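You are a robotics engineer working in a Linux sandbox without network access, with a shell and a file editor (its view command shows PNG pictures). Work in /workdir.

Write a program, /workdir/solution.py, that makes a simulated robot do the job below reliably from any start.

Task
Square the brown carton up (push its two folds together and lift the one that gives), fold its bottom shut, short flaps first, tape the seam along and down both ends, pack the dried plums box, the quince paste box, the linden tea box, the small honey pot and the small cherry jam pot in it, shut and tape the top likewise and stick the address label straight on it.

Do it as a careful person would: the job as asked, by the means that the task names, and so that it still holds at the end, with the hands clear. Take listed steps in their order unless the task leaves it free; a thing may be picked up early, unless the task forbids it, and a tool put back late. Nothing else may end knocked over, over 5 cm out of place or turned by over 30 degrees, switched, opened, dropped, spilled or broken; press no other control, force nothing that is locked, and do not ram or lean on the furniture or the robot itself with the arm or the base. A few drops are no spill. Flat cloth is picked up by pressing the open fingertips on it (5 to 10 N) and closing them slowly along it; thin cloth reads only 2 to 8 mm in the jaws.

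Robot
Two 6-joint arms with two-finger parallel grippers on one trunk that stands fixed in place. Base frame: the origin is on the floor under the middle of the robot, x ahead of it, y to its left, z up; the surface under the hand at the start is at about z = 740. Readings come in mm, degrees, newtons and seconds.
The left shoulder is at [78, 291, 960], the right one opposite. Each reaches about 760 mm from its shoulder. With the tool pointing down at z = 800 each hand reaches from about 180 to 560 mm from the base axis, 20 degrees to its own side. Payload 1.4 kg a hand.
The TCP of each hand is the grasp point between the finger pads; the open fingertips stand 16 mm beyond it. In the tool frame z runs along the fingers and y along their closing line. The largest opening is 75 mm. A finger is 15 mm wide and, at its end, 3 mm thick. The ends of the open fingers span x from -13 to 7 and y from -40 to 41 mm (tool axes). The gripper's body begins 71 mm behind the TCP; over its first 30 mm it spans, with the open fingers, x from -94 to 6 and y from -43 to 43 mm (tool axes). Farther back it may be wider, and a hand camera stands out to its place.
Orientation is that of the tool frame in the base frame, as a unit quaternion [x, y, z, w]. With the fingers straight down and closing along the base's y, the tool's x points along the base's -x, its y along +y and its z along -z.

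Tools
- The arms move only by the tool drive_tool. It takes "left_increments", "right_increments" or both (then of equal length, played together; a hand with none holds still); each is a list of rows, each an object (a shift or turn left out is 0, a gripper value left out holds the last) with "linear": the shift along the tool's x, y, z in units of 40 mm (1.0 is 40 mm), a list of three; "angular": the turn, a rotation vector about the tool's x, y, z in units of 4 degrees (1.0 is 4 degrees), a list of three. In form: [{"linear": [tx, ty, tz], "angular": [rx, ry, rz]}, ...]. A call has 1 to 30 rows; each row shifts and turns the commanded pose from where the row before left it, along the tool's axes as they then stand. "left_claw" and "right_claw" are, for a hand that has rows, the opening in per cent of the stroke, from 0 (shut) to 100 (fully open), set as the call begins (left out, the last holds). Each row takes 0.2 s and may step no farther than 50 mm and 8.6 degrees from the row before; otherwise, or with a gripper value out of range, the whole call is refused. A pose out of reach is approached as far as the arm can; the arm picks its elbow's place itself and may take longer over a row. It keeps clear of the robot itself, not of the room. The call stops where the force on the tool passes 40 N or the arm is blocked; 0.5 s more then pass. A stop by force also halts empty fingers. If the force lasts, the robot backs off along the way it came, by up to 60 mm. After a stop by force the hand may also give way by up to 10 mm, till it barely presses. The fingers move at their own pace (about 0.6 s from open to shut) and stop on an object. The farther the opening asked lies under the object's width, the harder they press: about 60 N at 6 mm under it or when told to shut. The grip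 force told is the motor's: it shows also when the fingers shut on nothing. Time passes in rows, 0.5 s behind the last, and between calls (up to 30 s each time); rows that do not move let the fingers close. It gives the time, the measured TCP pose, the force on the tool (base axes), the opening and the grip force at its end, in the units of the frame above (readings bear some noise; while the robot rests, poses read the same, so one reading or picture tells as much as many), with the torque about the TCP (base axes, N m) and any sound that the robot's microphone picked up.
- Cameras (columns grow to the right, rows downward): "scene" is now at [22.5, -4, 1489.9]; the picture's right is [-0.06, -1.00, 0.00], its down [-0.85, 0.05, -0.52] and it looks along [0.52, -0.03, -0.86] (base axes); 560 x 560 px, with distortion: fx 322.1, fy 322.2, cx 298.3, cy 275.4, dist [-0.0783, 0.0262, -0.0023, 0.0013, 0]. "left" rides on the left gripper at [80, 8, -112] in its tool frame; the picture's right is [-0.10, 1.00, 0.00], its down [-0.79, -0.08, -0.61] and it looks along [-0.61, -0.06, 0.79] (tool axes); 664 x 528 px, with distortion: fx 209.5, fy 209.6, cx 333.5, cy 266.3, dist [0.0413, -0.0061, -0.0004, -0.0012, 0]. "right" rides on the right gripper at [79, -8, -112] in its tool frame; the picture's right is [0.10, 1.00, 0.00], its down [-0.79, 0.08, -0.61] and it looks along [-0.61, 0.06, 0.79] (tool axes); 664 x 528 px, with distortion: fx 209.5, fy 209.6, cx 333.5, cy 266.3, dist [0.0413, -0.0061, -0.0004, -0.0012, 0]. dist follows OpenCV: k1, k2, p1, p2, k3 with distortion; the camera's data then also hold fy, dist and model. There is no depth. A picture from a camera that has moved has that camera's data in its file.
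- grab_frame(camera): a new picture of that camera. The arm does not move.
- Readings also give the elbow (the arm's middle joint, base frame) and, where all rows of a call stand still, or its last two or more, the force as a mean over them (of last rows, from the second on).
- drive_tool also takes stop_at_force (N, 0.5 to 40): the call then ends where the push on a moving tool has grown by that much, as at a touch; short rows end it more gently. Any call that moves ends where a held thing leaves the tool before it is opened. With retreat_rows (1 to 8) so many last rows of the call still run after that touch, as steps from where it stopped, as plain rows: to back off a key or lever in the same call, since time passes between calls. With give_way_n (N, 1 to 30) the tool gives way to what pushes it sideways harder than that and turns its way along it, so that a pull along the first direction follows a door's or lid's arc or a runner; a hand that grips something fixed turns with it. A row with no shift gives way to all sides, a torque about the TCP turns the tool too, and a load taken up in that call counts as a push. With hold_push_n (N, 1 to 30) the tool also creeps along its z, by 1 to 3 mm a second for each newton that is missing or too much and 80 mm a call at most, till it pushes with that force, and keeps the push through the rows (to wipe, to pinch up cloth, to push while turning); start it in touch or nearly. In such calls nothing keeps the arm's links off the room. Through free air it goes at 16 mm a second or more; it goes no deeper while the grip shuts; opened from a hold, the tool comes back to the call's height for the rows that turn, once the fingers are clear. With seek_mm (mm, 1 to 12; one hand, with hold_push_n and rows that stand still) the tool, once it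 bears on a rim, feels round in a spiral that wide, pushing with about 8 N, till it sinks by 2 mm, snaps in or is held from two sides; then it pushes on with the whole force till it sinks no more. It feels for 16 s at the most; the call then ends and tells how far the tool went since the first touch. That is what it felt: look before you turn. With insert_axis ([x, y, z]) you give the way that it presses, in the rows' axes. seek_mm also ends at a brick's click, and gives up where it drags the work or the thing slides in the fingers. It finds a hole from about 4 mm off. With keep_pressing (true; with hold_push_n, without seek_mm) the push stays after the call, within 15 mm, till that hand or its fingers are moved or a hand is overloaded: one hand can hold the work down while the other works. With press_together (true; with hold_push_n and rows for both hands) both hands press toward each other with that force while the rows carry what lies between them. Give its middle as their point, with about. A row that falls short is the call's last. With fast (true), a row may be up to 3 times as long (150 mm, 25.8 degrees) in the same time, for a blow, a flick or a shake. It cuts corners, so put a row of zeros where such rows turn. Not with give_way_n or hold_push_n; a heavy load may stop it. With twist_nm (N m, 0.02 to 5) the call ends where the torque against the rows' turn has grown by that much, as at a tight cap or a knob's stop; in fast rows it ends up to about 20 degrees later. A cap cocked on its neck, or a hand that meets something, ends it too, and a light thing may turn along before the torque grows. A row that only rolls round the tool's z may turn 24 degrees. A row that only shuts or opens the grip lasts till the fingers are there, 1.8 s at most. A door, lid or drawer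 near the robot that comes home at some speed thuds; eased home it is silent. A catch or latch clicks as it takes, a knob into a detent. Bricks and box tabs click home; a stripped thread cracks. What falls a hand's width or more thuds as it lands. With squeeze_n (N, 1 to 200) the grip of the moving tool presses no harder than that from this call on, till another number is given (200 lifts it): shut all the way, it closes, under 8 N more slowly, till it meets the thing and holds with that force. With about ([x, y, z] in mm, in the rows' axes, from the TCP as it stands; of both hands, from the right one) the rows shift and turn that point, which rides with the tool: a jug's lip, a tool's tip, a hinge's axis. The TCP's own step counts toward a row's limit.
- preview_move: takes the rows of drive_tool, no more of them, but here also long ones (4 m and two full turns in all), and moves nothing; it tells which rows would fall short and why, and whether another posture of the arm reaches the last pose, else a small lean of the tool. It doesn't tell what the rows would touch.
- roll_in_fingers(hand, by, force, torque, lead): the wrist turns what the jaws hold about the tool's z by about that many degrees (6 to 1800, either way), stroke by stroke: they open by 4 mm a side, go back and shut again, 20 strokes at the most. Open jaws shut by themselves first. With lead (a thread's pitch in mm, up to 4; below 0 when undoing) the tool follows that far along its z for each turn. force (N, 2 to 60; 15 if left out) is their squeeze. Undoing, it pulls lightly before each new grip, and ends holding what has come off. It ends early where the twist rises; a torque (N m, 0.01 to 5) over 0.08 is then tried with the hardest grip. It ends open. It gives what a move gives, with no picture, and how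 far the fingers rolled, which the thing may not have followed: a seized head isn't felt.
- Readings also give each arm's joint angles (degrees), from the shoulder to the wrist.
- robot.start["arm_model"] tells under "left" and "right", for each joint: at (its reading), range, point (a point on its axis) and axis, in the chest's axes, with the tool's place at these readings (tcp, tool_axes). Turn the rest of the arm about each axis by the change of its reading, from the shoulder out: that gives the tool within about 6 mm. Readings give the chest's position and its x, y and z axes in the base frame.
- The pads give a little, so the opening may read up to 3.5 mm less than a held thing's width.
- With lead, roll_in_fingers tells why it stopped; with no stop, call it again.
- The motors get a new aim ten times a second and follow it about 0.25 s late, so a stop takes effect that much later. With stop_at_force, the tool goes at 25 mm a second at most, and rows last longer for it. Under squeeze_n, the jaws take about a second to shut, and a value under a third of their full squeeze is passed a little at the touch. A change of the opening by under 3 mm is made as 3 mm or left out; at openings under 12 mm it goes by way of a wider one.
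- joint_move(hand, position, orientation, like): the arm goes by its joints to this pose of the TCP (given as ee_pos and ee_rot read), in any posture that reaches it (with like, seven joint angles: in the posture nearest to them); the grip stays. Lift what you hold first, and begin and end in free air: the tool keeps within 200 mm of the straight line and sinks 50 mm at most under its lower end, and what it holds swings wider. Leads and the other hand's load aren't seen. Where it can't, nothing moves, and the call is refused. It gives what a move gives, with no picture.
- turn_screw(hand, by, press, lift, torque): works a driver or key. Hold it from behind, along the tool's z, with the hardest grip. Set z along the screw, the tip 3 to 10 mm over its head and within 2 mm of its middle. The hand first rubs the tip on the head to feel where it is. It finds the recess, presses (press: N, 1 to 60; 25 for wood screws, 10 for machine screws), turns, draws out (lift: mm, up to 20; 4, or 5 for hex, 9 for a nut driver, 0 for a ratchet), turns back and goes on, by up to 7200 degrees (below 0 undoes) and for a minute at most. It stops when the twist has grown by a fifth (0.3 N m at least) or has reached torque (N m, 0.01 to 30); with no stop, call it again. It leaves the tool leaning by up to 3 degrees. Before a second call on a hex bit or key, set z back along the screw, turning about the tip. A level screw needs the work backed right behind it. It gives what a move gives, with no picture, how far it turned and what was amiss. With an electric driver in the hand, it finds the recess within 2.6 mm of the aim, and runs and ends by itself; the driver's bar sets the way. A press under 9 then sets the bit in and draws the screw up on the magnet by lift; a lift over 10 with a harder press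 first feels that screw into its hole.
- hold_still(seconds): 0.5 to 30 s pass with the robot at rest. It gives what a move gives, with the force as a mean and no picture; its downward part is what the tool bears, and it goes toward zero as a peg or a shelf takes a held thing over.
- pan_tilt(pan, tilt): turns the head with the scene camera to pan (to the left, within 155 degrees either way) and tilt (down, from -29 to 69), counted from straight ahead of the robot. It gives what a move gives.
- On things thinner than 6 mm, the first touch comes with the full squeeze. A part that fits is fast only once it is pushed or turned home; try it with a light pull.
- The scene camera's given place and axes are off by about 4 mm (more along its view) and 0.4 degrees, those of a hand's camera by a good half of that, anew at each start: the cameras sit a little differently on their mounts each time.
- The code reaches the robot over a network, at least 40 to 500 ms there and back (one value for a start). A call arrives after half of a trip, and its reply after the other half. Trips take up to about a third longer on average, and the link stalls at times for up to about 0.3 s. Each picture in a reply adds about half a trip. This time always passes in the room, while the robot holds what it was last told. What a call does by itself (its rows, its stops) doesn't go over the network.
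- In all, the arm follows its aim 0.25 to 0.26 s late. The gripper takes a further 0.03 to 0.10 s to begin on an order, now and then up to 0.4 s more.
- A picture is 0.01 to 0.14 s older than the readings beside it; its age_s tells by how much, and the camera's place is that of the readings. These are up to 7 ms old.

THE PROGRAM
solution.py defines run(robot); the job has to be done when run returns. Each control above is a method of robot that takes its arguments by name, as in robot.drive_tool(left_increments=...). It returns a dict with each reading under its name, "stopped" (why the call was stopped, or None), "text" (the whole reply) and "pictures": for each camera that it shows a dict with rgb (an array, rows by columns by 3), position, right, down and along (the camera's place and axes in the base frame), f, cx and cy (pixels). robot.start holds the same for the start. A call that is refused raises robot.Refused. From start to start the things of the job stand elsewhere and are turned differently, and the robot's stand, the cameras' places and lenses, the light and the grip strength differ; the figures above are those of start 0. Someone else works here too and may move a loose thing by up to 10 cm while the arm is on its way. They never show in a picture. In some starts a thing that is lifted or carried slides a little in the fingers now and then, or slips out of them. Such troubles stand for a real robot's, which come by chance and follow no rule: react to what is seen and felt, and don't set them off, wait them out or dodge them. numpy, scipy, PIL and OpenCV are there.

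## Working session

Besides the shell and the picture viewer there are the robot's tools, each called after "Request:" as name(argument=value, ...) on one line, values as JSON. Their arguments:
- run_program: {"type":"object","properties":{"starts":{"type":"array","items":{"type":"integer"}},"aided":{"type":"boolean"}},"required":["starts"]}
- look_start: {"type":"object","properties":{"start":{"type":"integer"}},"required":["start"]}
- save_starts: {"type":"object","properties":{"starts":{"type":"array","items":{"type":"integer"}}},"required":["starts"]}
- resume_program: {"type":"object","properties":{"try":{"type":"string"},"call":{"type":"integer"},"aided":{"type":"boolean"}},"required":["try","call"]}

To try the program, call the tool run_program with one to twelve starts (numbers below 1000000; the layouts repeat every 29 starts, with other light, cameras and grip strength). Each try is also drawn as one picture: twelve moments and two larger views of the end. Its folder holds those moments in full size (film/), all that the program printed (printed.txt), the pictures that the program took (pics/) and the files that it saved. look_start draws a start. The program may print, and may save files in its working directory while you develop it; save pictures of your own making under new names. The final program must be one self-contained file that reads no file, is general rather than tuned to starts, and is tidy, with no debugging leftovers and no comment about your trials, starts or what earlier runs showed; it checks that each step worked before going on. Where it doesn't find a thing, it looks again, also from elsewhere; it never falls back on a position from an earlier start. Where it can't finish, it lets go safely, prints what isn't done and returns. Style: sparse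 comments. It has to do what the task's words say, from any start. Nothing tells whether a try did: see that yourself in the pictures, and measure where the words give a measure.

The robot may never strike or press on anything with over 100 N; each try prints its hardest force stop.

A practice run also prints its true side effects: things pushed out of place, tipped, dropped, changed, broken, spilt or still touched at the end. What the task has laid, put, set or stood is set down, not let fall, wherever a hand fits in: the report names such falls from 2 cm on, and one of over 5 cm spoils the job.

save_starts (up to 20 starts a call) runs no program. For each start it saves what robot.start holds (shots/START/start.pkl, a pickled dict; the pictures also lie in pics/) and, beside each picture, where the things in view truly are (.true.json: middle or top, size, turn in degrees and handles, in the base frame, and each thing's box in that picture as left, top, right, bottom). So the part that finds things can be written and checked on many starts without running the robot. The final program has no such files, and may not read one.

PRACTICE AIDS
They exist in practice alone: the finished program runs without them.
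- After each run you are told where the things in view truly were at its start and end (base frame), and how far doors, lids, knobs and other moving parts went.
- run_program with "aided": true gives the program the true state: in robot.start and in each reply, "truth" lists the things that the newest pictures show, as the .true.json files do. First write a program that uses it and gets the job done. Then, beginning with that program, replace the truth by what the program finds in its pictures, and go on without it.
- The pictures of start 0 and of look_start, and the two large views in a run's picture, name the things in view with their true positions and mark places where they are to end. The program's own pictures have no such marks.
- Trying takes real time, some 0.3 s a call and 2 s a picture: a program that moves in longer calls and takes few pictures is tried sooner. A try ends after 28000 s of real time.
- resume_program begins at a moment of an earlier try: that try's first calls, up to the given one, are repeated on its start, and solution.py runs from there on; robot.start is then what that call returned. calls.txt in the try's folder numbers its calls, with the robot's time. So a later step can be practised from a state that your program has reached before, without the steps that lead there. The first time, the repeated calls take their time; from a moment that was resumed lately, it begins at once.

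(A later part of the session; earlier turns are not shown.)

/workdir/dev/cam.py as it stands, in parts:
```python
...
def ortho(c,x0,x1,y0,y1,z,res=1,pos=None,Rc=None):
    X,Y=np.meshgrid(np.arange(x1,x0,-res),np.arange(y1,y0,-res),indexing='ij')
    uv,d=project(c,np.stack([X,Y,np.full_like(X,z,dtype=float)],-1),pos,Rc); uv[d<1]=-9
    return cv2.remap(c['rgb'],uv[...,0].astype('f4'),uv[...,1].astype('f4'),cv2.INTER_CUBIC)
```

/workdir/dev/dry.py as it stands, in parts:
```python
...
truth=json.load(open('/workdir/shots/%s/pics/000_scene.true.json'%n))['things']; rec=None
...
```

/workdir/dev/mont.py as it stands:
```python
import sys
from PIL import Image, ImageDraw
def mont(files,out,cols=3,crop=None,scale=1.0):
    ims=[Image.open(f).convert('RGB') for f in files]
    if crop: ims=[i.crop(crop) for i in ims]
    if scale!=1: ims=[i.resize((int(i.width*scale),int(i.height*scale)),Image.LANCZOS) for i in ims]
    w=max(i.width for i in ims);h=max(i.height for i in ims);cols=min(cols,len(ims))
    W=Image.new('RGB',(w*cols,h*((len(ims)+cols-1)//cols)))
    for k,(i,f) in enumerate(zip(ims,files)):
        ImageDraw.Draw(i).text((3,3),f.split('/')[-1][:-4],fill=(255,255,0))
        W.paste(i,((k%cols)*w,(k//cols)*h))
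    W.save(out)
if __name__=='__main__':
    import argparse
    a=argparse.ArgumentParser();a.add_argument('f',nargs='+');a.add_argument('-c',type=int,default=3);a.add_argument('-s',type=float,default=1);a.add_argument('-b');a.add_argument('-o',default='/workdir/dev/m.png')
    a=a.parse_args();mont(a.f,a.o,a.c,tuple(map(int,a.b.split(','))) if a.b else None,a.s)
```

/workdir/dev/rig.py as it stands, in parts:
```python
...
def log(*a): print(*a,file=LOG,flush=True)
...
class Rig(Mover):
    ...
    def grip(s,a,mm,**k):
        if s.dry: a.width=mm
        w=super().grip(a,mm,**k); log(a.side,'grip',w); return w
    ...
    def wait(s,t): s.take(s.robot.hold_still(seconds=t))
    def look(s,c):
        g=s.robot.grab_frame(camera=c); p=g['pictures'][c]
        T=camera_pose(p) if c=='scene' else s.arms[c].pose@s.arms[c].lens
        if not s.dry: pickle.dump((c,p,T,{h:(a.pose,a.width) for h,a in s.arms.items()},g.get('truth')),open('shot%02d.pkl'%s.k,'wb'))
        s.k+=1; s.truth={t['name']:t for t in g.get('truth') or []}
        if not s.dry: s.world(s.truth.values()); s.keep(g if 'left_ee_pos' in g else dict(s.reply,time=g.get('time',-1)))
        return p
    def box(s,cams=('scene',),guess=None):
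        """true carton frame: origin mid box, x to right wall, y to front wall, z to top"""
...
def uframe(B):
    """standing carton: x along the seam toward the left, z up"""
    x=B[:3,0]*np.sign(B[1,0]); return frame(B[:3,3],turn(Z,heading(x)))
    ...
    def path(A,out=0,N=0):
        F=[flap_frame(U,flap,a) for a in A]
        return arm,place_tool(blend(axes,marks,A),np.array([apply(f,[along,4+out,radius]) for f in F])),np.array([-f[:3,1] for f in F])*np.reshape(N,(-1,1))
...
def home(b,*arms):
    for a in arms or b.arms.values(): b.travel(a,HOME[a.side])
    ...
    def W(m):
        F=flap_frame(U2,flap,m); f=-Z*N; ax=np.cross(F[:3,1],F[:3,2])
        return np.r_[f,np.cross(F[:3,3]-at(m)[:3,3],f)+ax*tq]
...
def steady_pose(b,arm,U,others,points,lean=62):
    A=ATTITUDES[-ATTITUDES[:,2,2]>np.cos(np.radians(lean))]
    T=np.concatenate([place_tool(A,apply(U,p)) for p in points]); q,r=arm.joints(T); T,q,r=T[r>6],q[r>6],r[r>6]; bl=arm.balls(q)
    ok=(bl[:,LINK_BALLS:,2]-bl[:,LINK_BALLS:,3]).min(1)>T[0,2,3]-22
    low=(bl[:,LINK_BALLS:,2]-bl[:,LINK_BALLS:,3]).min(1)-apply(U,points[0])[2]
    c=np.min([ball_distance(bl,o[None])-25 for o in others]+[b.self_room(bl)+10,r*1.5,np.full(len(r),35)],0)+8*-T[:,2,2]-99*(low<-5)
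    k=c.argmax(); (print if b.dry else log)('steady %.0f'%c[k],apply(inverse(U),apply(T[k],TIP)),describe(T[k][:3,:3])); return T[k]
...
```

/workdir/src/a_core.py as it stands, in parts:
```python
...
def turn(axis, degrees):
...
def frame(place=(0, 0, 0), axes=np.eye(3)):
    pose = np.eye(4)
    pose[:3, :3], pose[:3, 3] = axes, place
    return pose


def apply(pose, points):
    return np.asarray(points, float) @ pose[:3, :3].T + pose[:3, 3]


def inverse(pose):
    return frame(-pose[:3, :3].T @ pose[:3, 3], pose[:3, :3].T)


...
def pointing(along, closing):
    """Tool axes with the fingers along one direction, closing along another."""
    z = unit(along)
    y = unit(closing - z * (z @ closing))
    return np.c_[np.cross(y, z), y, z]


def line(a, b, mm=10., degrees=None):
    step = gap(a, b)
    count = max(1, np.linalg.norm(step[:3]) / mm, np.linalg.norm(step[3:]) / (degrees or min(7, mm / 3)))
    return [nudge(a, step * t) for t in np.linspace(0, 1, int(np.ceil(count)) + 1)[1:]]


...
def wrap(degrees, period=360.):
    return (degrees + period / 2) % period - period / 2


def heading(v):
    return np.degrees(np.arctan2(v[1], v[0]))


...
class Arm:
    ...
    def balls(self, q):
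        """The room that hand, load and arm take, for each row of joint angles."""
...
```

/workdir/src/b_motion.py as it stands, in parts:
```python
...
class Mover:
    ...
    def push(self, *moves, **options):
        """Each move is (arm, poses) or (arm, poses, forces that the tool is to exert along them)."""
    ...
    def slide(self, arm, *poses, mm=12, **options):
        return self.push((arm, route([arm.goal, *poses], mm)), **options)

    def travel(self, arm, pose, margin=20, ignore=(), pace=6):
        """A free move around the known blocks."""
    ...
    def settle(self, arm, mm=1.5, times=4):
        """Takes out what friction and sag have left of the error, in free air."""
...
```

Request:
resume_program(try="071_start12", call=1016, aided=true)

```text
start 12: the program ran to its end; ended at 1493 s after 36 calls; force stops 0; side effects: sk address is still touched; picture: runs/073_start12/film.png
truly, at the start (base frame, mm): brown carton middle [440.0, 25.0, 742.0], turned -90.0 degrees; dried plums box middle [327.0, 244.0, 758.0], turned 77.0 degrees; brown carton inside top [395.0, 25.0, 818.0], turned -90.0 degrees; quince paste box middle [357.0, 420.0, 754.0], turned -6.0 degrees; linden tea box middle [530.0, 435.0, 760.0], turned -176.0 degrees; small honey pot middle [483.0, -488.0, 761.0], turned 83.0 degrees; small cherry jam pot middle [563.0, -473.0, 761.0], turned 130.0 degrees; address label middle [550.0, 240.0, 815.0], turned -90.0 degrees; red tape gun middle [456.0, -341.0, 769.0], turned 2.0 degrees; brown carton left bottom flap middle [355.0, 60.0, 748.0], turned to 0.0 degrees (shut 90.0, open 0.0); brown carton front bottom flap middle [351.0, 25.0, 742.0], turned to 0.0 degrees (shut 90.0, open 0.0);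 brown carton left wall middle [440.0, 60.0, 748.0], turned to 2.0 degrees (shut 90.0, open 0.0); brown carton right bottom flap middle [355.0, -160.0, 744.0], turned to -0.0 degrees (shut 90.0, open 0.0); brown carton left top flap middle [525.0, 60.0, 748.0], turned to 0.0 degrees (shut 90.0, open 0.0); brown carton back bottom flap middle [351.0, -125.0, 751.0], turned to 0.0 degrees (shut 90.0, open 0.0); label feeder middle [576.0, 240.0, 777.0], turned -90.0 degrees
truly, at the end (base frame, mm): brown carton middle [515.0, -67.0, 792.0], turned -43.0 degrees; address label middle [523.0, 247.0, 898.0], turned -90.0 degrees; label feeder middle [576.0, 240.0, 777.0], turned -90.0 degrees; brown carton left top flap middle [409.0, -73.0, 839.0], turned to 90.0 degrees (shut 90.0, open 0.0); brown carton front top flap middle [489.0, -95.0, 843.0], turned to 90.3 degrees (shut 90.0, open 0.0); brown carton left wall middle [381.0, -47.0, 792.0], turned to 89.4 degrees (shut 90.0, open 0.0); brown carton back top flap middle [437.0, -152.0, 843.0], turned to 90.2 degrees (shut 90.0, open 0.0); leaflet middle [799.0, -50.0, 873.0], turned -90.0 degrees; brown carton back wall middle [411.0, -180.0, 792.0], turned to 90.6 degrees (shut 90.0, open 0.0)
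truly, parts that move: brown carton left bottom flap turns from 90 (shut) to 0 (open) degrees: 0 at the start, 0 to 0 on the way, 0 at the end; brown carton front bottom flap turns from 90 (shut) to 0 (open) degrees: 0 at the start, 0 to 90 on the way, 90 at the end; brown carton left wall turns from 90 (shut) to 0 (open) degrees: 2 at the start, 2 to 89.4 on the way, 89.4 at the end; brown carton right bottom flap turns from 90 (shut) to 0 (open) degrees: -0 at the start, -0 to -0 on the way, -0 at the end; brown carton left top flap turns from 90 (shut) to 0 (open) degrees: 0 at the start, 0 to 90 on the way, 90 at the end; brown carton back bottom flap turns from 90 (shut) to 0 (open) degrees: 0 at the start, 0 to 0 on the way, 0 at the end; brown carton back top flap turns from 90 (shut) to 0 (open) degrees: 90.2 at the start, 90.2 to 90.2 on the way, 90.2 at the end; brown carton back wall turns from 90 (shut) to 0 (open) degrees: 90.6 at the start, 90.6 to 90.6 on the way, 90.6 at the end
```

```bash
cd /workdir; cut -c1-200 runs/073*/log.txt; python3 dev/mont.py $(ls -v runs/073*/pics/*right.png | tail -5) -c 5 -b 200,0,460,300 -s 1.2 -o /tmp/a.png; python3 dev/mont.py $(ls -v runs/073*/pics/*left.png | tail -5) -c 5 -b 200,50,460,350 -s 1.2 -o /tmp/b.png; python3 dev/mont.py /tmp/a.png /tmp/b.png -c 1; grep hold_still runs/073*/calls.txt | tail -1
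```

```text
resumed /workdir/runs/072_start12/state.pkl
#0 t=1451 BOX a=89.4 [ 462.3 -122.9  792. ] x [ 73. -68.  -0.] z [  0.  -0. 100.] res 0.5 bt=90 ft=90 lt=90 rt=90
left grip 24.1
   left at [499.6 244.6 821.3] err [ 0.2  0.6 -0.1  0.   0.   0.4] F [ 0.6  0.3 -0.6] w 24.1
view 10
right {'centre': [556.0, 243.0, 815.0], 'yaw': -90.0, 'tilt': 0, 'foot_top_z': [815.0, 816.0]}
left {'centre': [556.0, 243.0, 815.0], 'yaw': -90.0, 'tilt': 0, 'foot_top_z': [815.0, 816.0]}
   left at [499.9 244.7 821.6] err [ 0.5  0.6  0.2  0.  -0.1  0.3] F [ 0.6  0.3 -0.6] w 24.1
left grip 0.3
right {'centre': [561.0, 241.0, 825.0], 'yaw': -90.0, 'tilt': 7, 'foot_top_z': [815.0, 835.0]}
left {'centre': [561.0, 241.0, 825.0], 'yaw': -90.0, 'tilt': 7, 'foot_top_z': [815.0, 835.0]}
   left at [504.8 243.9 833.1] err [ 5.3 -0.2 11.8 -0.  -2.1  0.9] F [ 3.6  0.7 -2.7] w 0.3
right {'centre': [547.0, 245.0, 827.0], 'yaw': -90.0, 'tilt': 10, 'foot_top_z': [815.0, 839.0]}
left {'centre': [547.0, 245.0, 827.0], 'yaw': -90.0, 'tilt': 10, 'foot_top_z': [815.0, 839.0]}
   left at [492.1 247.7 836.5] err [-2.4  3.6 -4.8  0.6  0.7  0.9] F [ 1.2  0.1 -0.9] w 0.3
WARN line 18 arms 28
right {'centre': [538.0, 247.0, 842.0], 'yaw': -89.0, 'tilt': 30, 'foot_top_z': [815.0, 869.0]}
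left {'centre': [538.0, 247.0, 842.0], 'yaw': -89.0, 'tilt': 30, 'foot_top_z': [815.0, 869.0]}
   left at [487.7 247.8 866.6] err [-1.8  3.7 -4.7  0.6  0.8  0.9] F [-0.2 -0.1  0. ] w 0.3
WARN line 19 arms 23
right {'centre': [523.0, 247.0, 897.0], 'yaw': -90.0, 'tilt': 40, 'foot_top_z': [864.0, 931.0]}
left {'centre': [523.0, 247.0, 897.0], 'yaw': -90.0, 'tilt': 40, 'foot_top_z': [864.0, 931.0]}
   left at [477.9 248.3 926.7] err [-1.5  4.2 -4.6  0.4  0.8  0.6] F [-2.6 -0.6  1.1] w 0.3
1052 1493.2 s hold_still
```

View /workdir/dev/m.png

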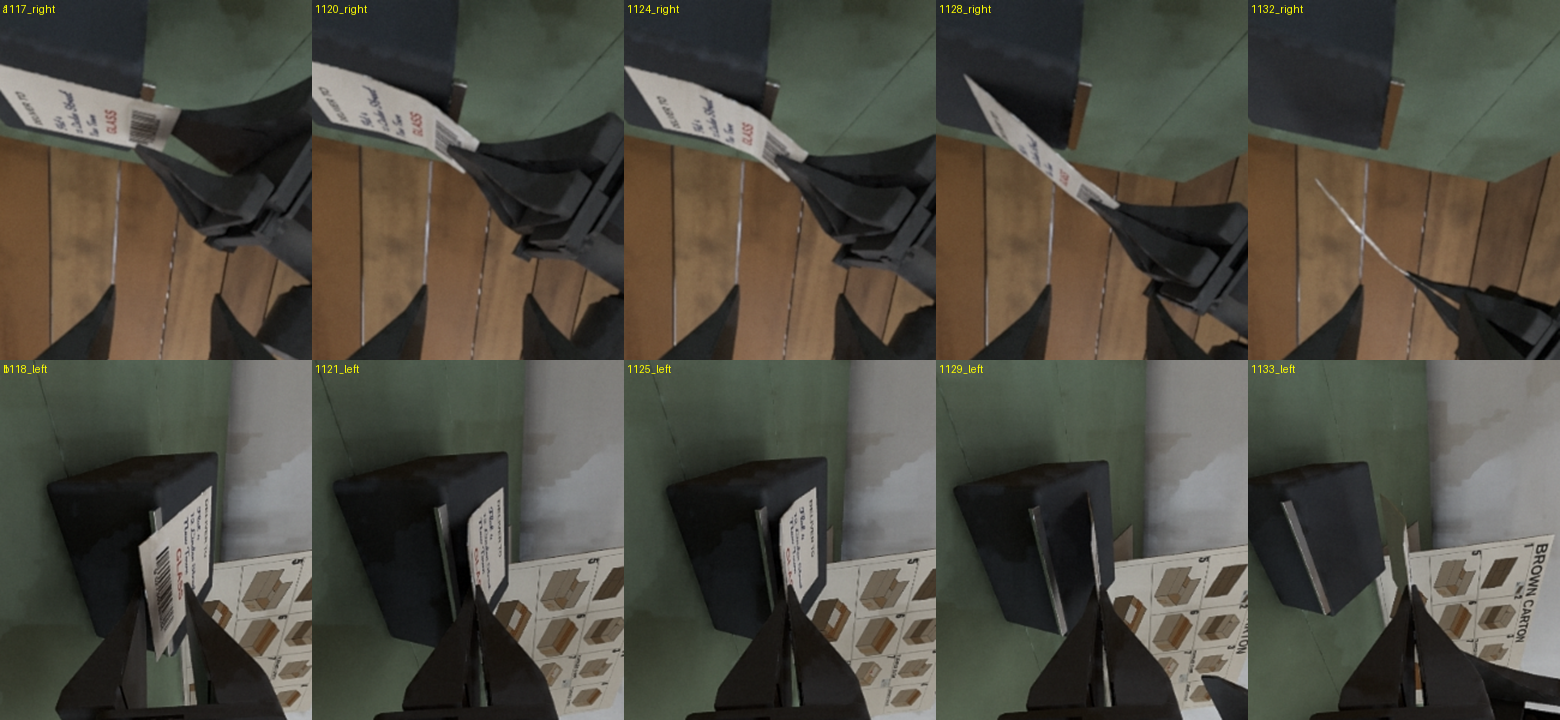

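```bash
cd /workdir
cat > solution.py <<'E'
import sys; sys.path.insert(0,'/workdir/dev')
from rig import *
def run(robot):
    b=Rig(robot); L,R=b.left,b.right
    home(b,R); U=uframe(b.box()); W=U@frame([0,-33,52.3],turn(Z,180))   # x = along the label, away from the hand
    def see(cams=('left',)):
        for c in cams:
            b.look(c)
            if 'address label' in b.truth: t=b.truth['address label']; log(c,apply(inverse(W),t['centre']),'yaw',wrap(t['yaw']+90-heading(W[:3,0]),180),t['tilt'],t['foot_top_z'])
        log('   tip',apply(inverse(W),apply(L.pose,[-1,0,15])))
    def at(h,dip=32): return W@frame([57-np.sqrt(96**2-min(h,66)**2),0,h],turn(Y,dip)@pointing(X,Z))@frame([1,0,-15])
    L.load=np.array([[-1+x,-12,70,30.] for x in(-15,15)])
    b.travel(L,at(100),margin=8); b.settle(L); L.load=np.zeros((0,4)); see(('scene','left'))
    b.slide(L,at(66),mm=4); b.settle(L); see()
    b.slide(L,at(55),at(45),at(35),mm=4); see()
    b.slide(L,at(25),at(15),at(6),mm=4); b.settle(L); see(('scene','left')); L.busy=True
    b.grip(R,0); pts=[[s,y,52.3] for s,y in((-10,-33),)]
    T=steady_pose(b,R,U,L.balls(L.aim),pts,lean=40)
    b.travel(R,frame([0,0,30])@T,margin=5); b.settle(R); b.slide(R,T,mm=5); b.push((R,[T]*4,np.outer([2,4,6,8],-Z))); see(('scene','left'))
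    b.grip(L,10); see(); b.slide(L,W@frame([-30,0,4])@inverse(W)@at(6),mm=3); see(); b.slide(L,W@frame([-60,0,40])@inverse(W)@at(6)); see(('scene','left'))
    b.push((R,[T]*4,np.outer([6,4,2,0],-Z))); b.slide(R,frame([0,0,30])@T); home(b,R); see(('scene','left')); b.wait(.5)
E
python3 dev/dry.py 73 1052
```

```text
steady 28 [-10.  -33.   52.3] (lean 36 to 90, x to -141)
dry ok
```

Request:
resume_program(try="073_start12", call=1052, aided=true)

```text
start 12: the program ran to its end; ended at 1560 s after 58 calls; force stops 0; side effects: none; picture: runs/074_start12/film.png
truly, at the start (base frame, mm): brown carton middle [440.0, 25.0, 742.0], turned -90.0 degrees; dried plums box middle [327.0, 244.0, 758.0], turned 77.0 degrees; brown carton inside top [395.0, 25.0, 818.0], turned -90.0 degrees; quince paste box middle [357.0, 420.0, 754.0], turned -6.0 degrees; linden tea box middle [530.0, 435.0, 760.0], turned -176.0 degrees; small honey pot middle [483.0, -488.0, 761.0], turned 83.0 degrees; small cherry jam pot middle [563.0, -473.0, 761.0], turned 130.0 degrees; address label middle [550.0, 240.0, 815.0], turned -90.0 degrees; red tape gun middle [456.0, -341.0, 769.0], turned 2.0 degrees; brown carton left bottom flap middle [355.0, 60.0, 748.0], turned to 0.0 degrees (shut 90.0, open 0.0); brown carton front bottom flap middle [351.0, 25.0, 742.0], turned to 0.0 degrees (shut 90.0, open 0.0); brown carton left wall middle [440.0, 60.0, 748.0], turned to 2.0 degrees (shut 90.0, open 0.0); brown carton right bottom flap middle [355.0, -160.0, 744.0], turned to -0.0 degrees (shut 90.0, open 0.0); brown carton left top flap middle [525.0, 60.0, 748.0], turned to 0.0 degrees (shut 90.0, open 0.0); brown carton back bottom flap middle [351.0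, -125.0, 751.0], turned to 0.0 degrees (shut 90.0, open 0.0); label feeder middle [576.0, 240.0, 777.0], turned -90.0 degrees
truly, at the end (base frame, mm): brown carton middle [516.0, -69.0, 792.0], turned -43.0 degrees; small honey pot middle [467.0, -81.0, 772.0], turned -150.0 degrees; address label middle [487.0, -98.0, 846.0], turned -133.0 degrees; brown carton left top flap middle [411.0, -75.0, 839.0], turned to 90.0 degrees (shut 90.0, open 0.0); brown carton left wall middle [382.0, -50.0, 792.0], turned to 89.5 degrees (shut 90.0, open 0.0); brown carton front top flap middle [490.0, -97.0, 843.0], turned to 90.3 degrees (shut 90.0, open 0.0); brown carton back top flap middle [439.0, -154.0, 843.0], turned to 90.1 degrees (shut 90.0, open 0.0); brown carton back wall middle [413.0, -182.0, 792.0], turned to 90.5 degrees (shut 90.0, open 0.0); label feeder middle [576.0, 240.0, 777.0], turned -90.0 degrees; leaflet middle [799.0, -50.0, 873.0], turned -90.0 degrees; red tape gun middle [348.0, -503.0, 769.0], turned -100.0 degrees
truly, parts that move: brown carton left bottom flap turns from 90 (shut) to 0 (open) degrees: 0 at the start, 0 to 89.7 on the way, 89.7 at the end; brown carton front bottom flap turns from 90 (shut) to 0 (open) degrees: 0 at the start, 0 to 0 on the way, 0 at the end; brown carton left wall turns from 90 (shut) to 0 (open) degrees: 2 at the start, 2 to 89.5 on the way, 89.5 at the end; brown carton right bottom flap turns from 90 (shut) to 0 (open) degrees: -0 at the start, -0 to -0 on the way, -0 at the end; brown carton left top flap turns from 90 (shut) to 0 (open) degrees: 0 at the start, 0 to 90 on the way, 90 at the end; brown carton back bottom flap turns from 90 (shut) to 0 (open) degrees: 0 at the start, 0 to 0 on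 the way, 0 at the end; brown carton back top flap turns from 90 (shut) to 0 (open) degrees: 90.2 at the start, 90.1 to 90.2 on the way, 90.1 at the end; brown carton back wall turns from 90 (shut) to 0 (open) degrees: 90.6 at the start, 90.5 to 90.6 on the way, 90.5 at the end
```

```bash
cd /workdir; cut -c1-200 runs/074*/log.txt | grep -v "^scene"; python3 dev/mont.py $(ls -v runs/074*/pics/*scene.png | tail -5) -c 5 -b 250,140,410,290 -s 1.95 -o /tmp/a.png; python3 dev/mont.py $(ls -v runs/074*/pics/*left.png | tail -9 | sed -n '2p;3p;4p;5p;6p;7p;8p;9p') -c 4 -b 200,50,480,300 -s 1.39 -o /tmp/b.png; python3 -c "
from PIL import Image
a,b=Image.open('/tmp/a.png'),Image.open('/tmp/b.png');W=Image.new('RGB',(a.width,a.height+b.height));W.paste(a,(0,0));W.paste(b,(0,a.height));W.save('dev/m.png')"; grep hold_still runs/074*/calls.txt | tail -1
```

```text
resumed /workdir/runs/073_start12/state.pkl
#0 t=1498 BOX a=89.4 [ 462.3 -122.9  792. ] x [ 73. -68.  -0.] z [  0.  -0. 100.] res 0.5 bt=90 ft=90 lt=90 rt=90
left [13.   0.9 72.7] yaw 0.0974156996865787 45 [879.0, 955.0]
   tip [-13.1   0.7  99.4]
left [12.3  0.3 39.7] yaw 0.0974156996865787 45 [845.0, 922.0]
   tip [-13.7   0.3  66.2]
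left [ 3.8  2.  22.7] yaw 0.0974156996865787 23 [845.0, 890.0]
   tip [-33.4   1.4  34.4]
left [ 2.4  2.  10.7] yaw 0.0974156996865787 0 [845.0, 865.0]
   tip [-37.3   0.6   9.3]
right grip 0.0
steady 28 [-10.  -33.   52.3] (lean 36 to 90, x to -141)
left [ 3.8  2.  10.7] yaw 0.0974156996865787 0 [845.0, 865.0]
   tip [-36.4   0.2   9.2]
left grip 10.1
left [1.7 1.3 6.7] yaw 0.0974156996865787 0 [845.0, 857.0]
   tip [-37.3   0.4   6. ]
left [1.  2.1 1.7] yaw 0.0974156996865787 0 [845.0, 848.0]
   tip [-65.4   1.    7.5]
left [1.  2.1 1.7] yaw 0.0974156996865787 0 [845.0, 847.0]
   tip [-103.     1.9   32. ]
left [1.  2.1 1.7] yaw 0.0974156996865787 0 [845.0, 847.0]
   tip [-104.     1.3   31.6]
1110 1560.3 s hold_still
```

View /workdir/dev/m.png

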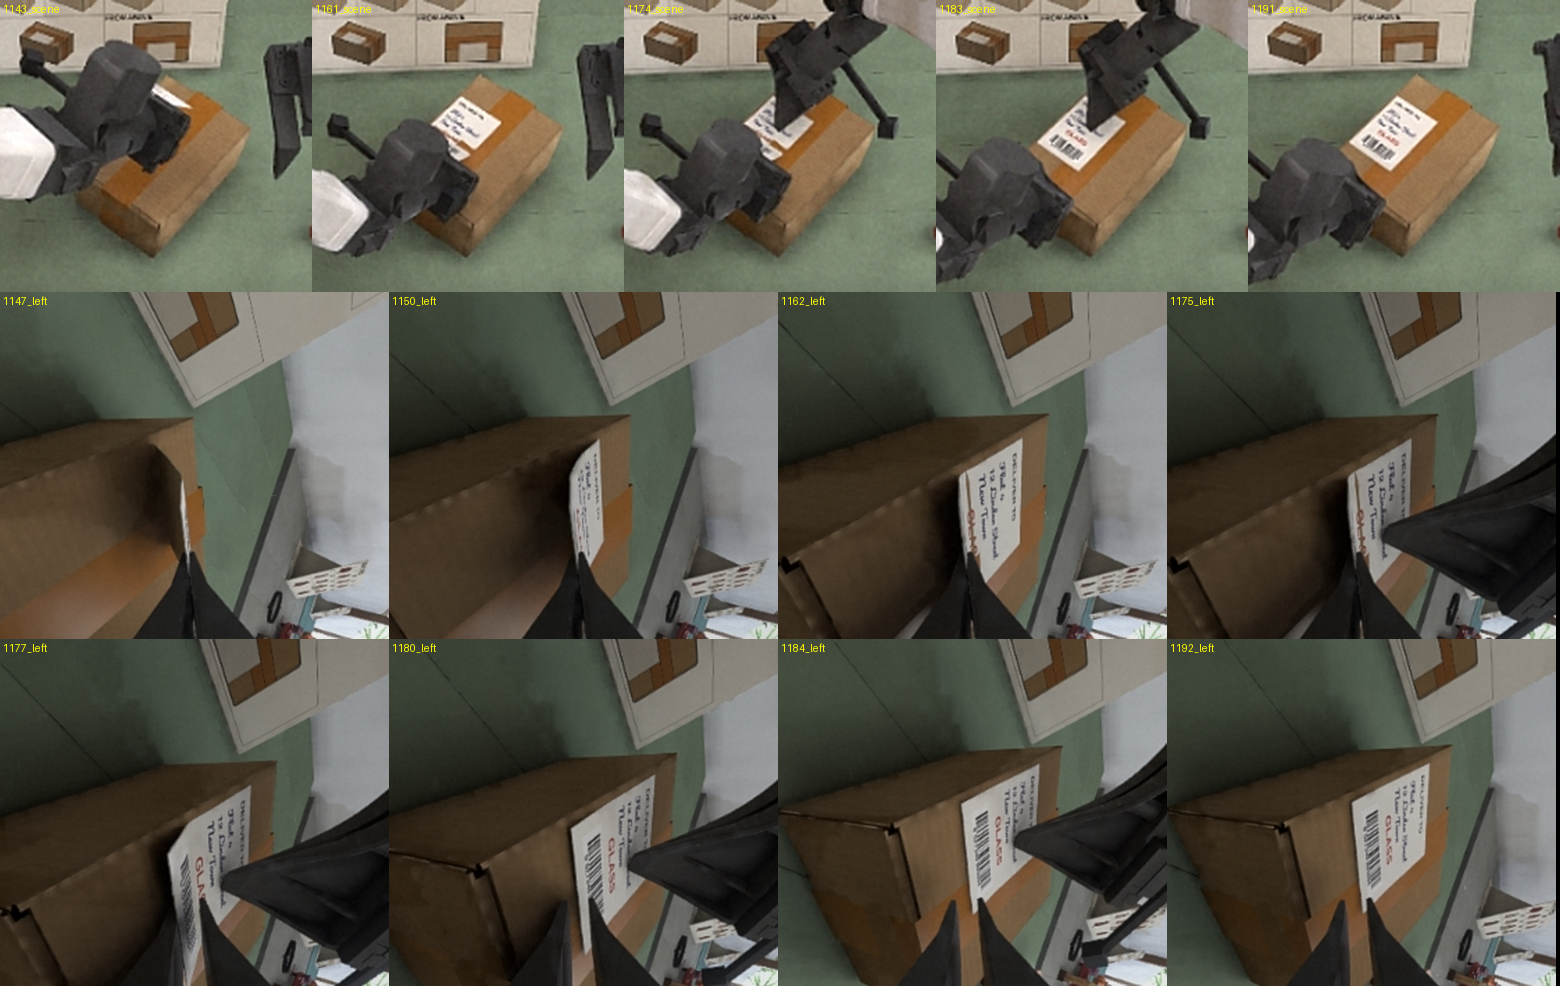

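```bash
cd /workdir
cat dev/calfit.py dev/calmodel2.py dev/cam.py | cut -c1-240; ls runs | tr '\n' ' '; python3 dev/mont.py shots/{0,1,2,3,4,5,6,7,8,9,10,11,13,16,19,20,24,26}/pics/000_scene.png -c 4 -b 30,70,560,380 -s .75
```

```text
import sys,pickle;sys.path.insert(0,'/workdir/dev')
from lib0 import *
from cam import *
from scipy.ndimage import map_coordinates
T=3.5
def flat_boxes():
    B=[]
    def panel(y0,z0,y1,z1,hw,fl):
        d=np.array([0.,y1-y0,z1-z0]);L=np.linalg.norm(d);d/=L;A=np.c_[[1,0,0],d,np.cross([1,0,0],d)]
        c=np.array([440,(y0+y1)/2,(z0+z1)/2])
        B.append((c,A,np.array([hw,L/2,T/2])))
        for s in(-1,1): B.append((c+[s*(hw+fl/2),0,0],A,np.array([fl/2,L/2-3,T/2])))
    panel(-85,741.75,135,741.75,50.7,75.5);panel(-235,751,-15,751,50.7,75.5)
    panel(-15,751,135,745.5,47.2,75.5);panel(-235,747,-85,741.75,47.2,75.5)
    return B
def hits(B,o,D,tmax):
    hit=np.zeros(len(D),bool)
    for c,A,h in B:
        oo=(o-c)@A;d=D@A;d=np.where(abs(d)<1e-9,1e-9,d);a=(-h-oo)/d;b=(h-oo)/d
        t0=np.minimum(a,b).max(1);t1=np.maximum(a,b).min(1);hit|=(t0<t1)&(t0<tmax)&(t1>0)
    return hit
def outline(B,o,step=8):
    P=[];Tn=[];N=[]
    for c,A,h in B:
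        oo=(o-c)@A
        for k in range(3):
            i,j=(k+1)%3,(k+2)%3
            if h[k]<5: continue
            for si in(-1,1):
                for sj in(-1,1):
                    if (si*oo[i]>h[i])==(sj*oo[j]>h[j]): continue
                    n=int(2*h[k]/step);t=(np.arange(n)+.5)/n*2-1;e=si*h[i]*A[:,i]+sj*h[j]*A[:,j]
                    p=c+e+np.outer(t*h[k],A[:,k]);m=np.cross(A[:,k],c+e-o);m/=np.linalg.norm(m);m*=np.sign(m@e)
                    P.append(p);Tn.append(np.tile(A[:,k],(n,1)));N.append(np.tile(m,(n,1)))
    P,Tn,N=map(np.vstack,(P,Tn,N))
    ok=~hits(B,o,P+N*.2-o,1e9)&~hits(B,o,P+N*4-o,1e9)&~hits(B,o,P+N*9-o,1e9)
    return P[ok],Tn[ok],N[ok]
def fit(c,B,pos,Rc,show=None):
    im=cv2.GaussianBlur(c['rgb'].astype('f4'),(0,0),.7)
    br=(im[...,0]-im[...,1])/(im[...,0]+im[...,1]+10); lum=im.mean(2)
    for rad in(50,40,30,20,12,8,5,4,3,3):
        P,Tn,N=outline(B,pos);kind=np.zeros(len(P))
        if rad<=8:
            s=np.r_[np.arange(322,382,6),np.arange(498,558,6)];S=np.c_[s,np.full(len(s),-15.),np.full(len(s),752.)]
            P=np.r_[P,S];Tn=np.r_[Tn,np.tile([1,0,0],(len(s),1))];N=np.r_[N,np.tile([0,1,0],(len(s),1))];kind=np.r_[kind,np.ones(len(s))]
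        uv,z=project(c,P,pos,Rc);t=project(c,P+Tn,pos,Rc)[0]-uv;n=np.c_[-t[:,1],t[:,0]];n/=np.linalg.norm(n,axis=1,keepdims=True)+1e-9
        n*=np.sign(((project(c,P+N,pos,Rc)[0]-uv)*n).sum(1))[:,None]
        s=np.arange(-rad-3,rad+3.01,.5);Q=uv[:,None]+s[:,None]*n[:,None]
        pr=map_coordinates(br,[Q[...,1],Q[...,0]],order=1,cval=np.nan);pl=map_coordinates(lum,[Q[...,1],Q[...,0]],order=1,cval=np.nan)
        g=pr[:,4:-8]-pr[:,8:-4];ok=(pr[:,:-12]>.06)&(pr[:,12:]<-.03);g=np.where(ok,g,0)
        g2=(np.minimum(pl[:,:-12],pl[:,12:])*2-pl[:,5:-7]-pl[:,7:-5])/400;g=np.nan_to_num(np.where(kind[:,None]>0,g2,g))
        k=g.argmax(1);gm=g.max(1);w=np.clip(g-gm[:,None]*.6,0,None)*(abs(np.arange(g.shape[1])-k[:,None])<=4)
        d=(w*s[6:-6]).sum(1)/(w.sum(1)+1e-9);ok=(gm>.05)&(z>20)
        P,n,tg=P[ok],n[ok],(uv+n*d[:,None])[ok]
        for it in range(4):
            f=lambda x:((project(c,P,pos+x[:3],Rot.from_rotvec(x[3:]/200).as_matrix()@Rc)[0]-tg)*n).sum(1)
            r=f(np.zeros(6));Jm=np.stack([(f(e*.01)-r)/.01 for e in np.eye(6)],1);w=1/(1+(r/(rad/4))**2)
            H=Jm.T@(Jm*w[:,None]);x=-np.linalg.solve(H+np.diag([1,1,1,.1,.1,.1])*(rad/8)**2*.1,Jm.T@(w*r))
            pos=pos+x[:3];Rc=Rot.from_rotvec(x[3:]/200).as_matrix()@Rc
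    return pos,Rc,np.sqrt(np.median(r**2)),len(P),H,(P,n,tg)
if __name__=='__main__':
  for run in sys.argv[1:]:
    st,log=pickle.load(open(run+'/cal.pkl','rb'));B=flat_boxes();out=[]
    for h,r,c,q in log:
        R0=np.c_[c['right'],c['down'],c['along']]
        pos,Rc,e,n,H,obs=fit(c,B,c['position'],R0)
        c=dict(c);c.pop('rgb');out.append((h,r,c,pos,Rc,e,n,H,obs))
    pickle.dump((st,out),open(run+'/fit.pkl','wb'))
    for h,r,c,pos,Rc,e,n,H,obs in out[::6]:
        R0=np.c_[c['right'],c['down'],c['along']]
        print(h,pos-c['position'],np.degrees(Rot.from_matrix(Rc@R0.T).as_rotvec()),'%.2f'%e,n)
import sys,pickle;sys.path.insert(0,'/workdir/dev')
from lib0 import *
np.set_printoptions(precision=2)
def sk(v): return np.array([[0,-v[2],v[1]],[v[2],0,-v[0]],[-v[1],v[0],0]])
def data(run,h):
    st,out=pickle.load(open(run+'/fit.pkl','rb'));k=Kin(st,h);D=[]
    for hh,r,c,pos,Rc,e,n,H,obs in out:
        if hh!=h or e>.5 or n<45: continue
        q=q6(r,h);p,R,P,A=k.fk(q,True);R0=np.c_[c['right'],c['down'],c['along']];c0=c['position']
        y=np.r_[pos-c0,Rot.from_matrix(Rc@R0.T).as_rotvec()*200]
        Jc=np.vstack([np.cross(A,c0-P).T,A.T*200])*np.pi/180
        # link frames
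        Rs=[np.eye(3)]
        for i in range(6): Rs.append(Rs[-1]@rv(k.ax[i],q[i]-[0,0,90,0,90,0][i]))
        ms=[(P[1]*.5+P[2]*.5,1.2,2),(P[2]*.5+P[3]*.5,1.,3),(P[4],.45,4),(P[5],.4,5),(p+R@[-40,0,-100],.75,6)]
        tau=np.array([sum(np.cross(x-P[i],[0,0,-9.81*m])@A[i] for x,m,l in ms if l>i)/1000 for i in range(6)])
        D.append(dict(q=q,y=y,Jc=Jc,R=R,R0=R0,c0=c0,P=P,A=A,tau=tau,H=H,p=p))
    return D
def feats(d,opts):
    F=[];S=[]
    def add(M,s): F.append(M);S.extend(np.broadcast_to(s,M.shape[1]))
    Jc=d['Jc'];Z=np.zeros((3,3))
    add(Jc,5)
    if 'm' in opts: add(np.block([[d['R'],Z],[Z,d['R']*200*np.pi/180]]),[3,3,3,.3,.3,.3])
    if 'M' in opts: add(np.block([[d['R'],Z],[Z,d['R']*200*np.pi/180]]),[10,10,10,3,3,3])
    if 'b' in opts: add(np.block([[np.eye(3),-sk(d['c0']-[60,0,920])*np.pi/180],[Z,np.eye(3)*200*np.pi/180]]),[3,3,3,.5,.5,.5])
    if 'g' in opts: add(Jc*d['tau'],.5)
    if 's' in opts: add(Jc*np.tanh(d['tau']*10),.5)
    if 'l' in opts: add(Jc*np.radians(d['q']-[30,20,90,40,90,0]),1)
    if 'e' in opts: add(Jc*np.sin(np.radians(d['q'])),1);add(Jc*np.cos(np.radians(d['q'])),1)
    if 'E' in opts: add(Jc*np.sin(2*np.radians(d['q'])),1);add(Jc*np.cos(2*np.radians(d['q'])),1)
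    if 'k' in opts:
        for i in range(5):
            v=d['P'][i+1]-d['P'][i];add(np.r_[v/np.linalg.norm(v),0,0,0][:,None],2)
    return np.hstack(F),np.array(S)
if __name__=='__main__':
 for run in sys.argv[1:]:
  for h in('left','right'):
    D=data(run,h);print(run,h)
    for opts in['','m','M','mb','mg','ms','ml','me','mE','mk','mbgl','mbgleE']:
        Fs=[feats(d,opts) for d in D];S=Fs[0][1];F=np.vstack([f for f,_ in Fs]);y=np.hstack([d['y'] for d in D])
        x=np.linalg.solve(F.T@F+np.diag(.5/S**2),F.T@y);r=(y-F@x).reshape(-1,6)
        print('  %-8s'%opts,'res pos %.2f rot %.2f'%(np.sqrt((r[:,:3]**2).sum(1).mean()),np.sqrt((r[:,3:]**2).sum(1).mean())/3.49),x if opts in('','m','ml','mg') else '')
import numpy as np, cv2
def project(c,X,pos=None,Rc=None):
    pos=c['position'] if pos is None else pos
    Rc=np.c_[c['right'],c['down'],c['along']] if Rc is None else Rc
    v=(np.asarray(X,float)-pos)@Rc; z=np.maximum(v[...,2],1e-3); x=v[...,0]/z;y=v[...,1]/z
    k1,k2,p1,p2,k3=c['dist']; r2=np.minimum(x*x+y*y,5.5); d=1+r2*(k1+r2*(k2+r2*k3))
    return np.stack([c['f']*(x*d+2*p1*x*y+p2*(r2+2*x*x))+c['cx'],c['fy']*(y*d+p1*(r2+2*y*y)+2*p2*x*y)+c['cy']],-1),v[...,2]
def ortho(c,x0,x1,y0,y1,z,res=1,pos=None,Rc=None):
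    X,Y=np.meshgrid(np.arange(x1,x0,-res),np.arange(y1,y0,-res),indexing='ij')
    uv,d=project(c,np.stack([X,Y,np.full_like(X,z,dtype=float)],-1),pos,Rc); uv[d<1]=-9
    return cv2.remap(c['rgb'],uv[...,0].astype('f4'),uv[...,1].astype('f4'),cv2.INTER_CUBIC)
003_start12 004_start12 005_start12 005_start41 006_start12 007_start12 008_start12 009_start12 010_start12 011_start12 012_start6 013_start6 014_start6 015_start6 016_start6 017_start12 018_start12 019_start12 020_start12 021_start12 022_start12 023_start12 024_start12 025_start12 026_start12 027_start12 028_start12 029_start12 030_start12 031_start12 032_start12 033_start12 034_start12 035_start12 036_start12 037_start12 038_start12 039_start12 040_start12 041_start12 042_start12 043_start12 044_start12 045_start12 046_start12 047_start12 048_start12 049_start12 050_start12 051_start12 052_start12 053_start12 054_start12 055_start12 056_start12 057_start12 058_start12 059_start12 060_start12 061_start12 062_start12 063_start12 064_start12 065_start12 066_start12 067_start12 068_start12 069_start12 070_start12 071_start12 072_start12 073_start12 074_start12 
```

View /workdir/dev/m.png

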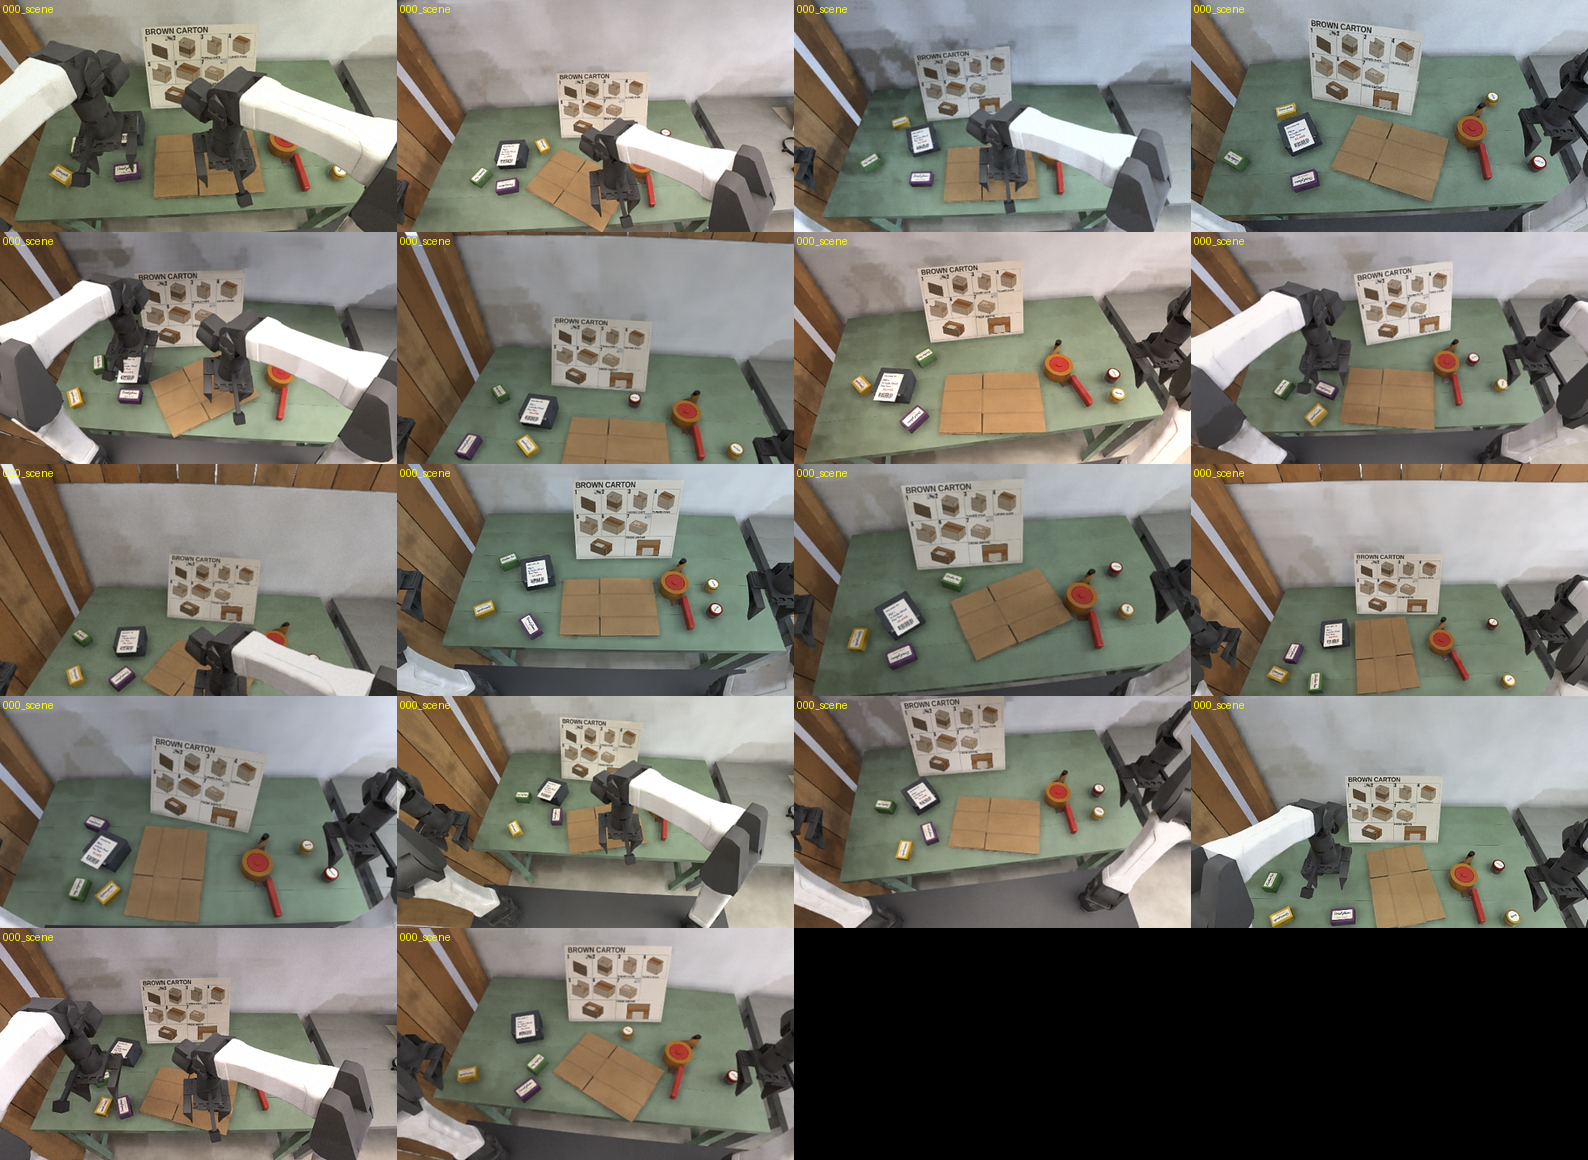

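```bash
cd /workdir; cat > dev/s3.py <<'E'
import sys,pickle; sys.path[:0]=['/workdir/src','/workdir/dev']
from c_stroke import *
from cam import ortho
from PIL import Image,ImageDraw
W=Image.new('RGB',(5*320,6*160)); 
for n in range(29):
    c=pickle.load(open('/workdir/shots/%d/start.pkl'%n,'rb'))['pictures']['scene']
    im=Image.fromarray(ortho(c,180,900,-720,720,740,4.5)); d=ImageDraw.Draw(im); d.text((2,2),str(n),fill=(255,255,0))
    for x in(250,700): d.line([0,(900-x)/4.5,320,(900-x)/4.5],fill=(255,0,255))
    W.paste(im,(n%5*320,n//5*160))
W.save('/workdir/dev/m.png')
E
python3 dev/s3.py; python3 - <<'E'
import pickle,numpy as np
np.set_printoptions(precision=1,suppress=True,linewidth=200)
for n in range(0,29,2):
    s=pickle.load(open('/workdir/shots/%d/start.pkl'%n,'rb')); p=s['pictures']
    print(n,np.array(s['left_ee_pos']),np.array(s['right_ee_pos']),s['head pan, tilt'],np.array(p['scene']['position']),*[round(p[k]['f']) for k in p],p['scene']['rgb'].shape)
E
```

```text
0 [ 286.4  172.9 1019.5] [261.  -75.8 981.3] [-3.4, 58.8] [  22.5   -4.  1489.9] 322 210 210 (560, 560, 3)
2 [283.9 567.7 955.5] [267.7 -44.5 953.7] [-2.5, 56.8] [  24.8   -3.1 1492.4] 276 210 210 (560, 560, 3)
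4 [329.  219.5 976.1] [264.1 -57.5 954.2] [3.3, 62.4] [  18.3    3.7 1485.8] 280 210 210 (560, 560, 3)
6 [ 260.2  469.6 1019.6] [ 329.5 -515.6  956. ] [-8.1, 56.3] [  24.7  -10.1 1493. ] 311 210 210 (560, 560, 3)
8 [ 217.7  511.4 1005.9] [269.8 -26.1 954.1] [4.1, 43.4] [  37.2    6.  1510.4] 305 210 210 (560, 560, 3)
10 [271.7 446.7 979.2] [ 252.3 -480.9  985.3] [-6.2, 60.8] [  20.    -7.1 1487.6] 326 210 210 (560, 560, 3)
12 [ 286.9  170.6 1017.3] [ 278.1 -442.4  951.9] [-2.3, 66.8] [  12.9   -2.4 1481. ] 273 210 210 (560, 560, 3)
14 [ 244.1  485.3 1021. ] [ 313.4 -105.5  953.7] [-2.7, 58.1] [  23.3   -3.3 1490.7] 278 210 210 (560, 560, 3)
16 [238.4 489.  991.5] [269.5 -46.6 978.7] [3.5, 63.1] [  17.5    3.9 1484.9] 239 210 210 (560, 560, 3)
18 [378.6 219.6 953.4] [ 354.7 -478.9  952.7] [-1.7, 50.0] [  31.8   -2.3 1501.2] 243 210 210 (560, 560, 3)
20 [345.4 192.3 953.6] [ 277.  -443.6  951. ] [0.3, 50.5] [  31.4    0.4 1500.6] 286 210 210 (560, 560, 3)
22 [217.3 511.9 979.2] [268.6 -19.7 954.4] [5.3, 60.9] [  20.     6.1 1487.4] 244 210 210 (560, 560, 3)
24 [ 295.4  265.8 1026.5] [267.9 -29.1 954.4] [-0.5, 56.0] [  25.7   -0.6 1493.3] 272 210 210 (560, 560, 3)
26 [209.2 514.2 979.7] [ 297.4 -398.5  950.4] [6.2, 62.8] [  17.6    6.9 1485.3] 289 210 210 (560, 560, 3)
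28 [246.  488.5 996.8] [ 278.2 -440.5  951.4] [-4.6, 62.1] [  18.6   -5.2 1486.1] 288 210 210 (560, 560, 3)
```

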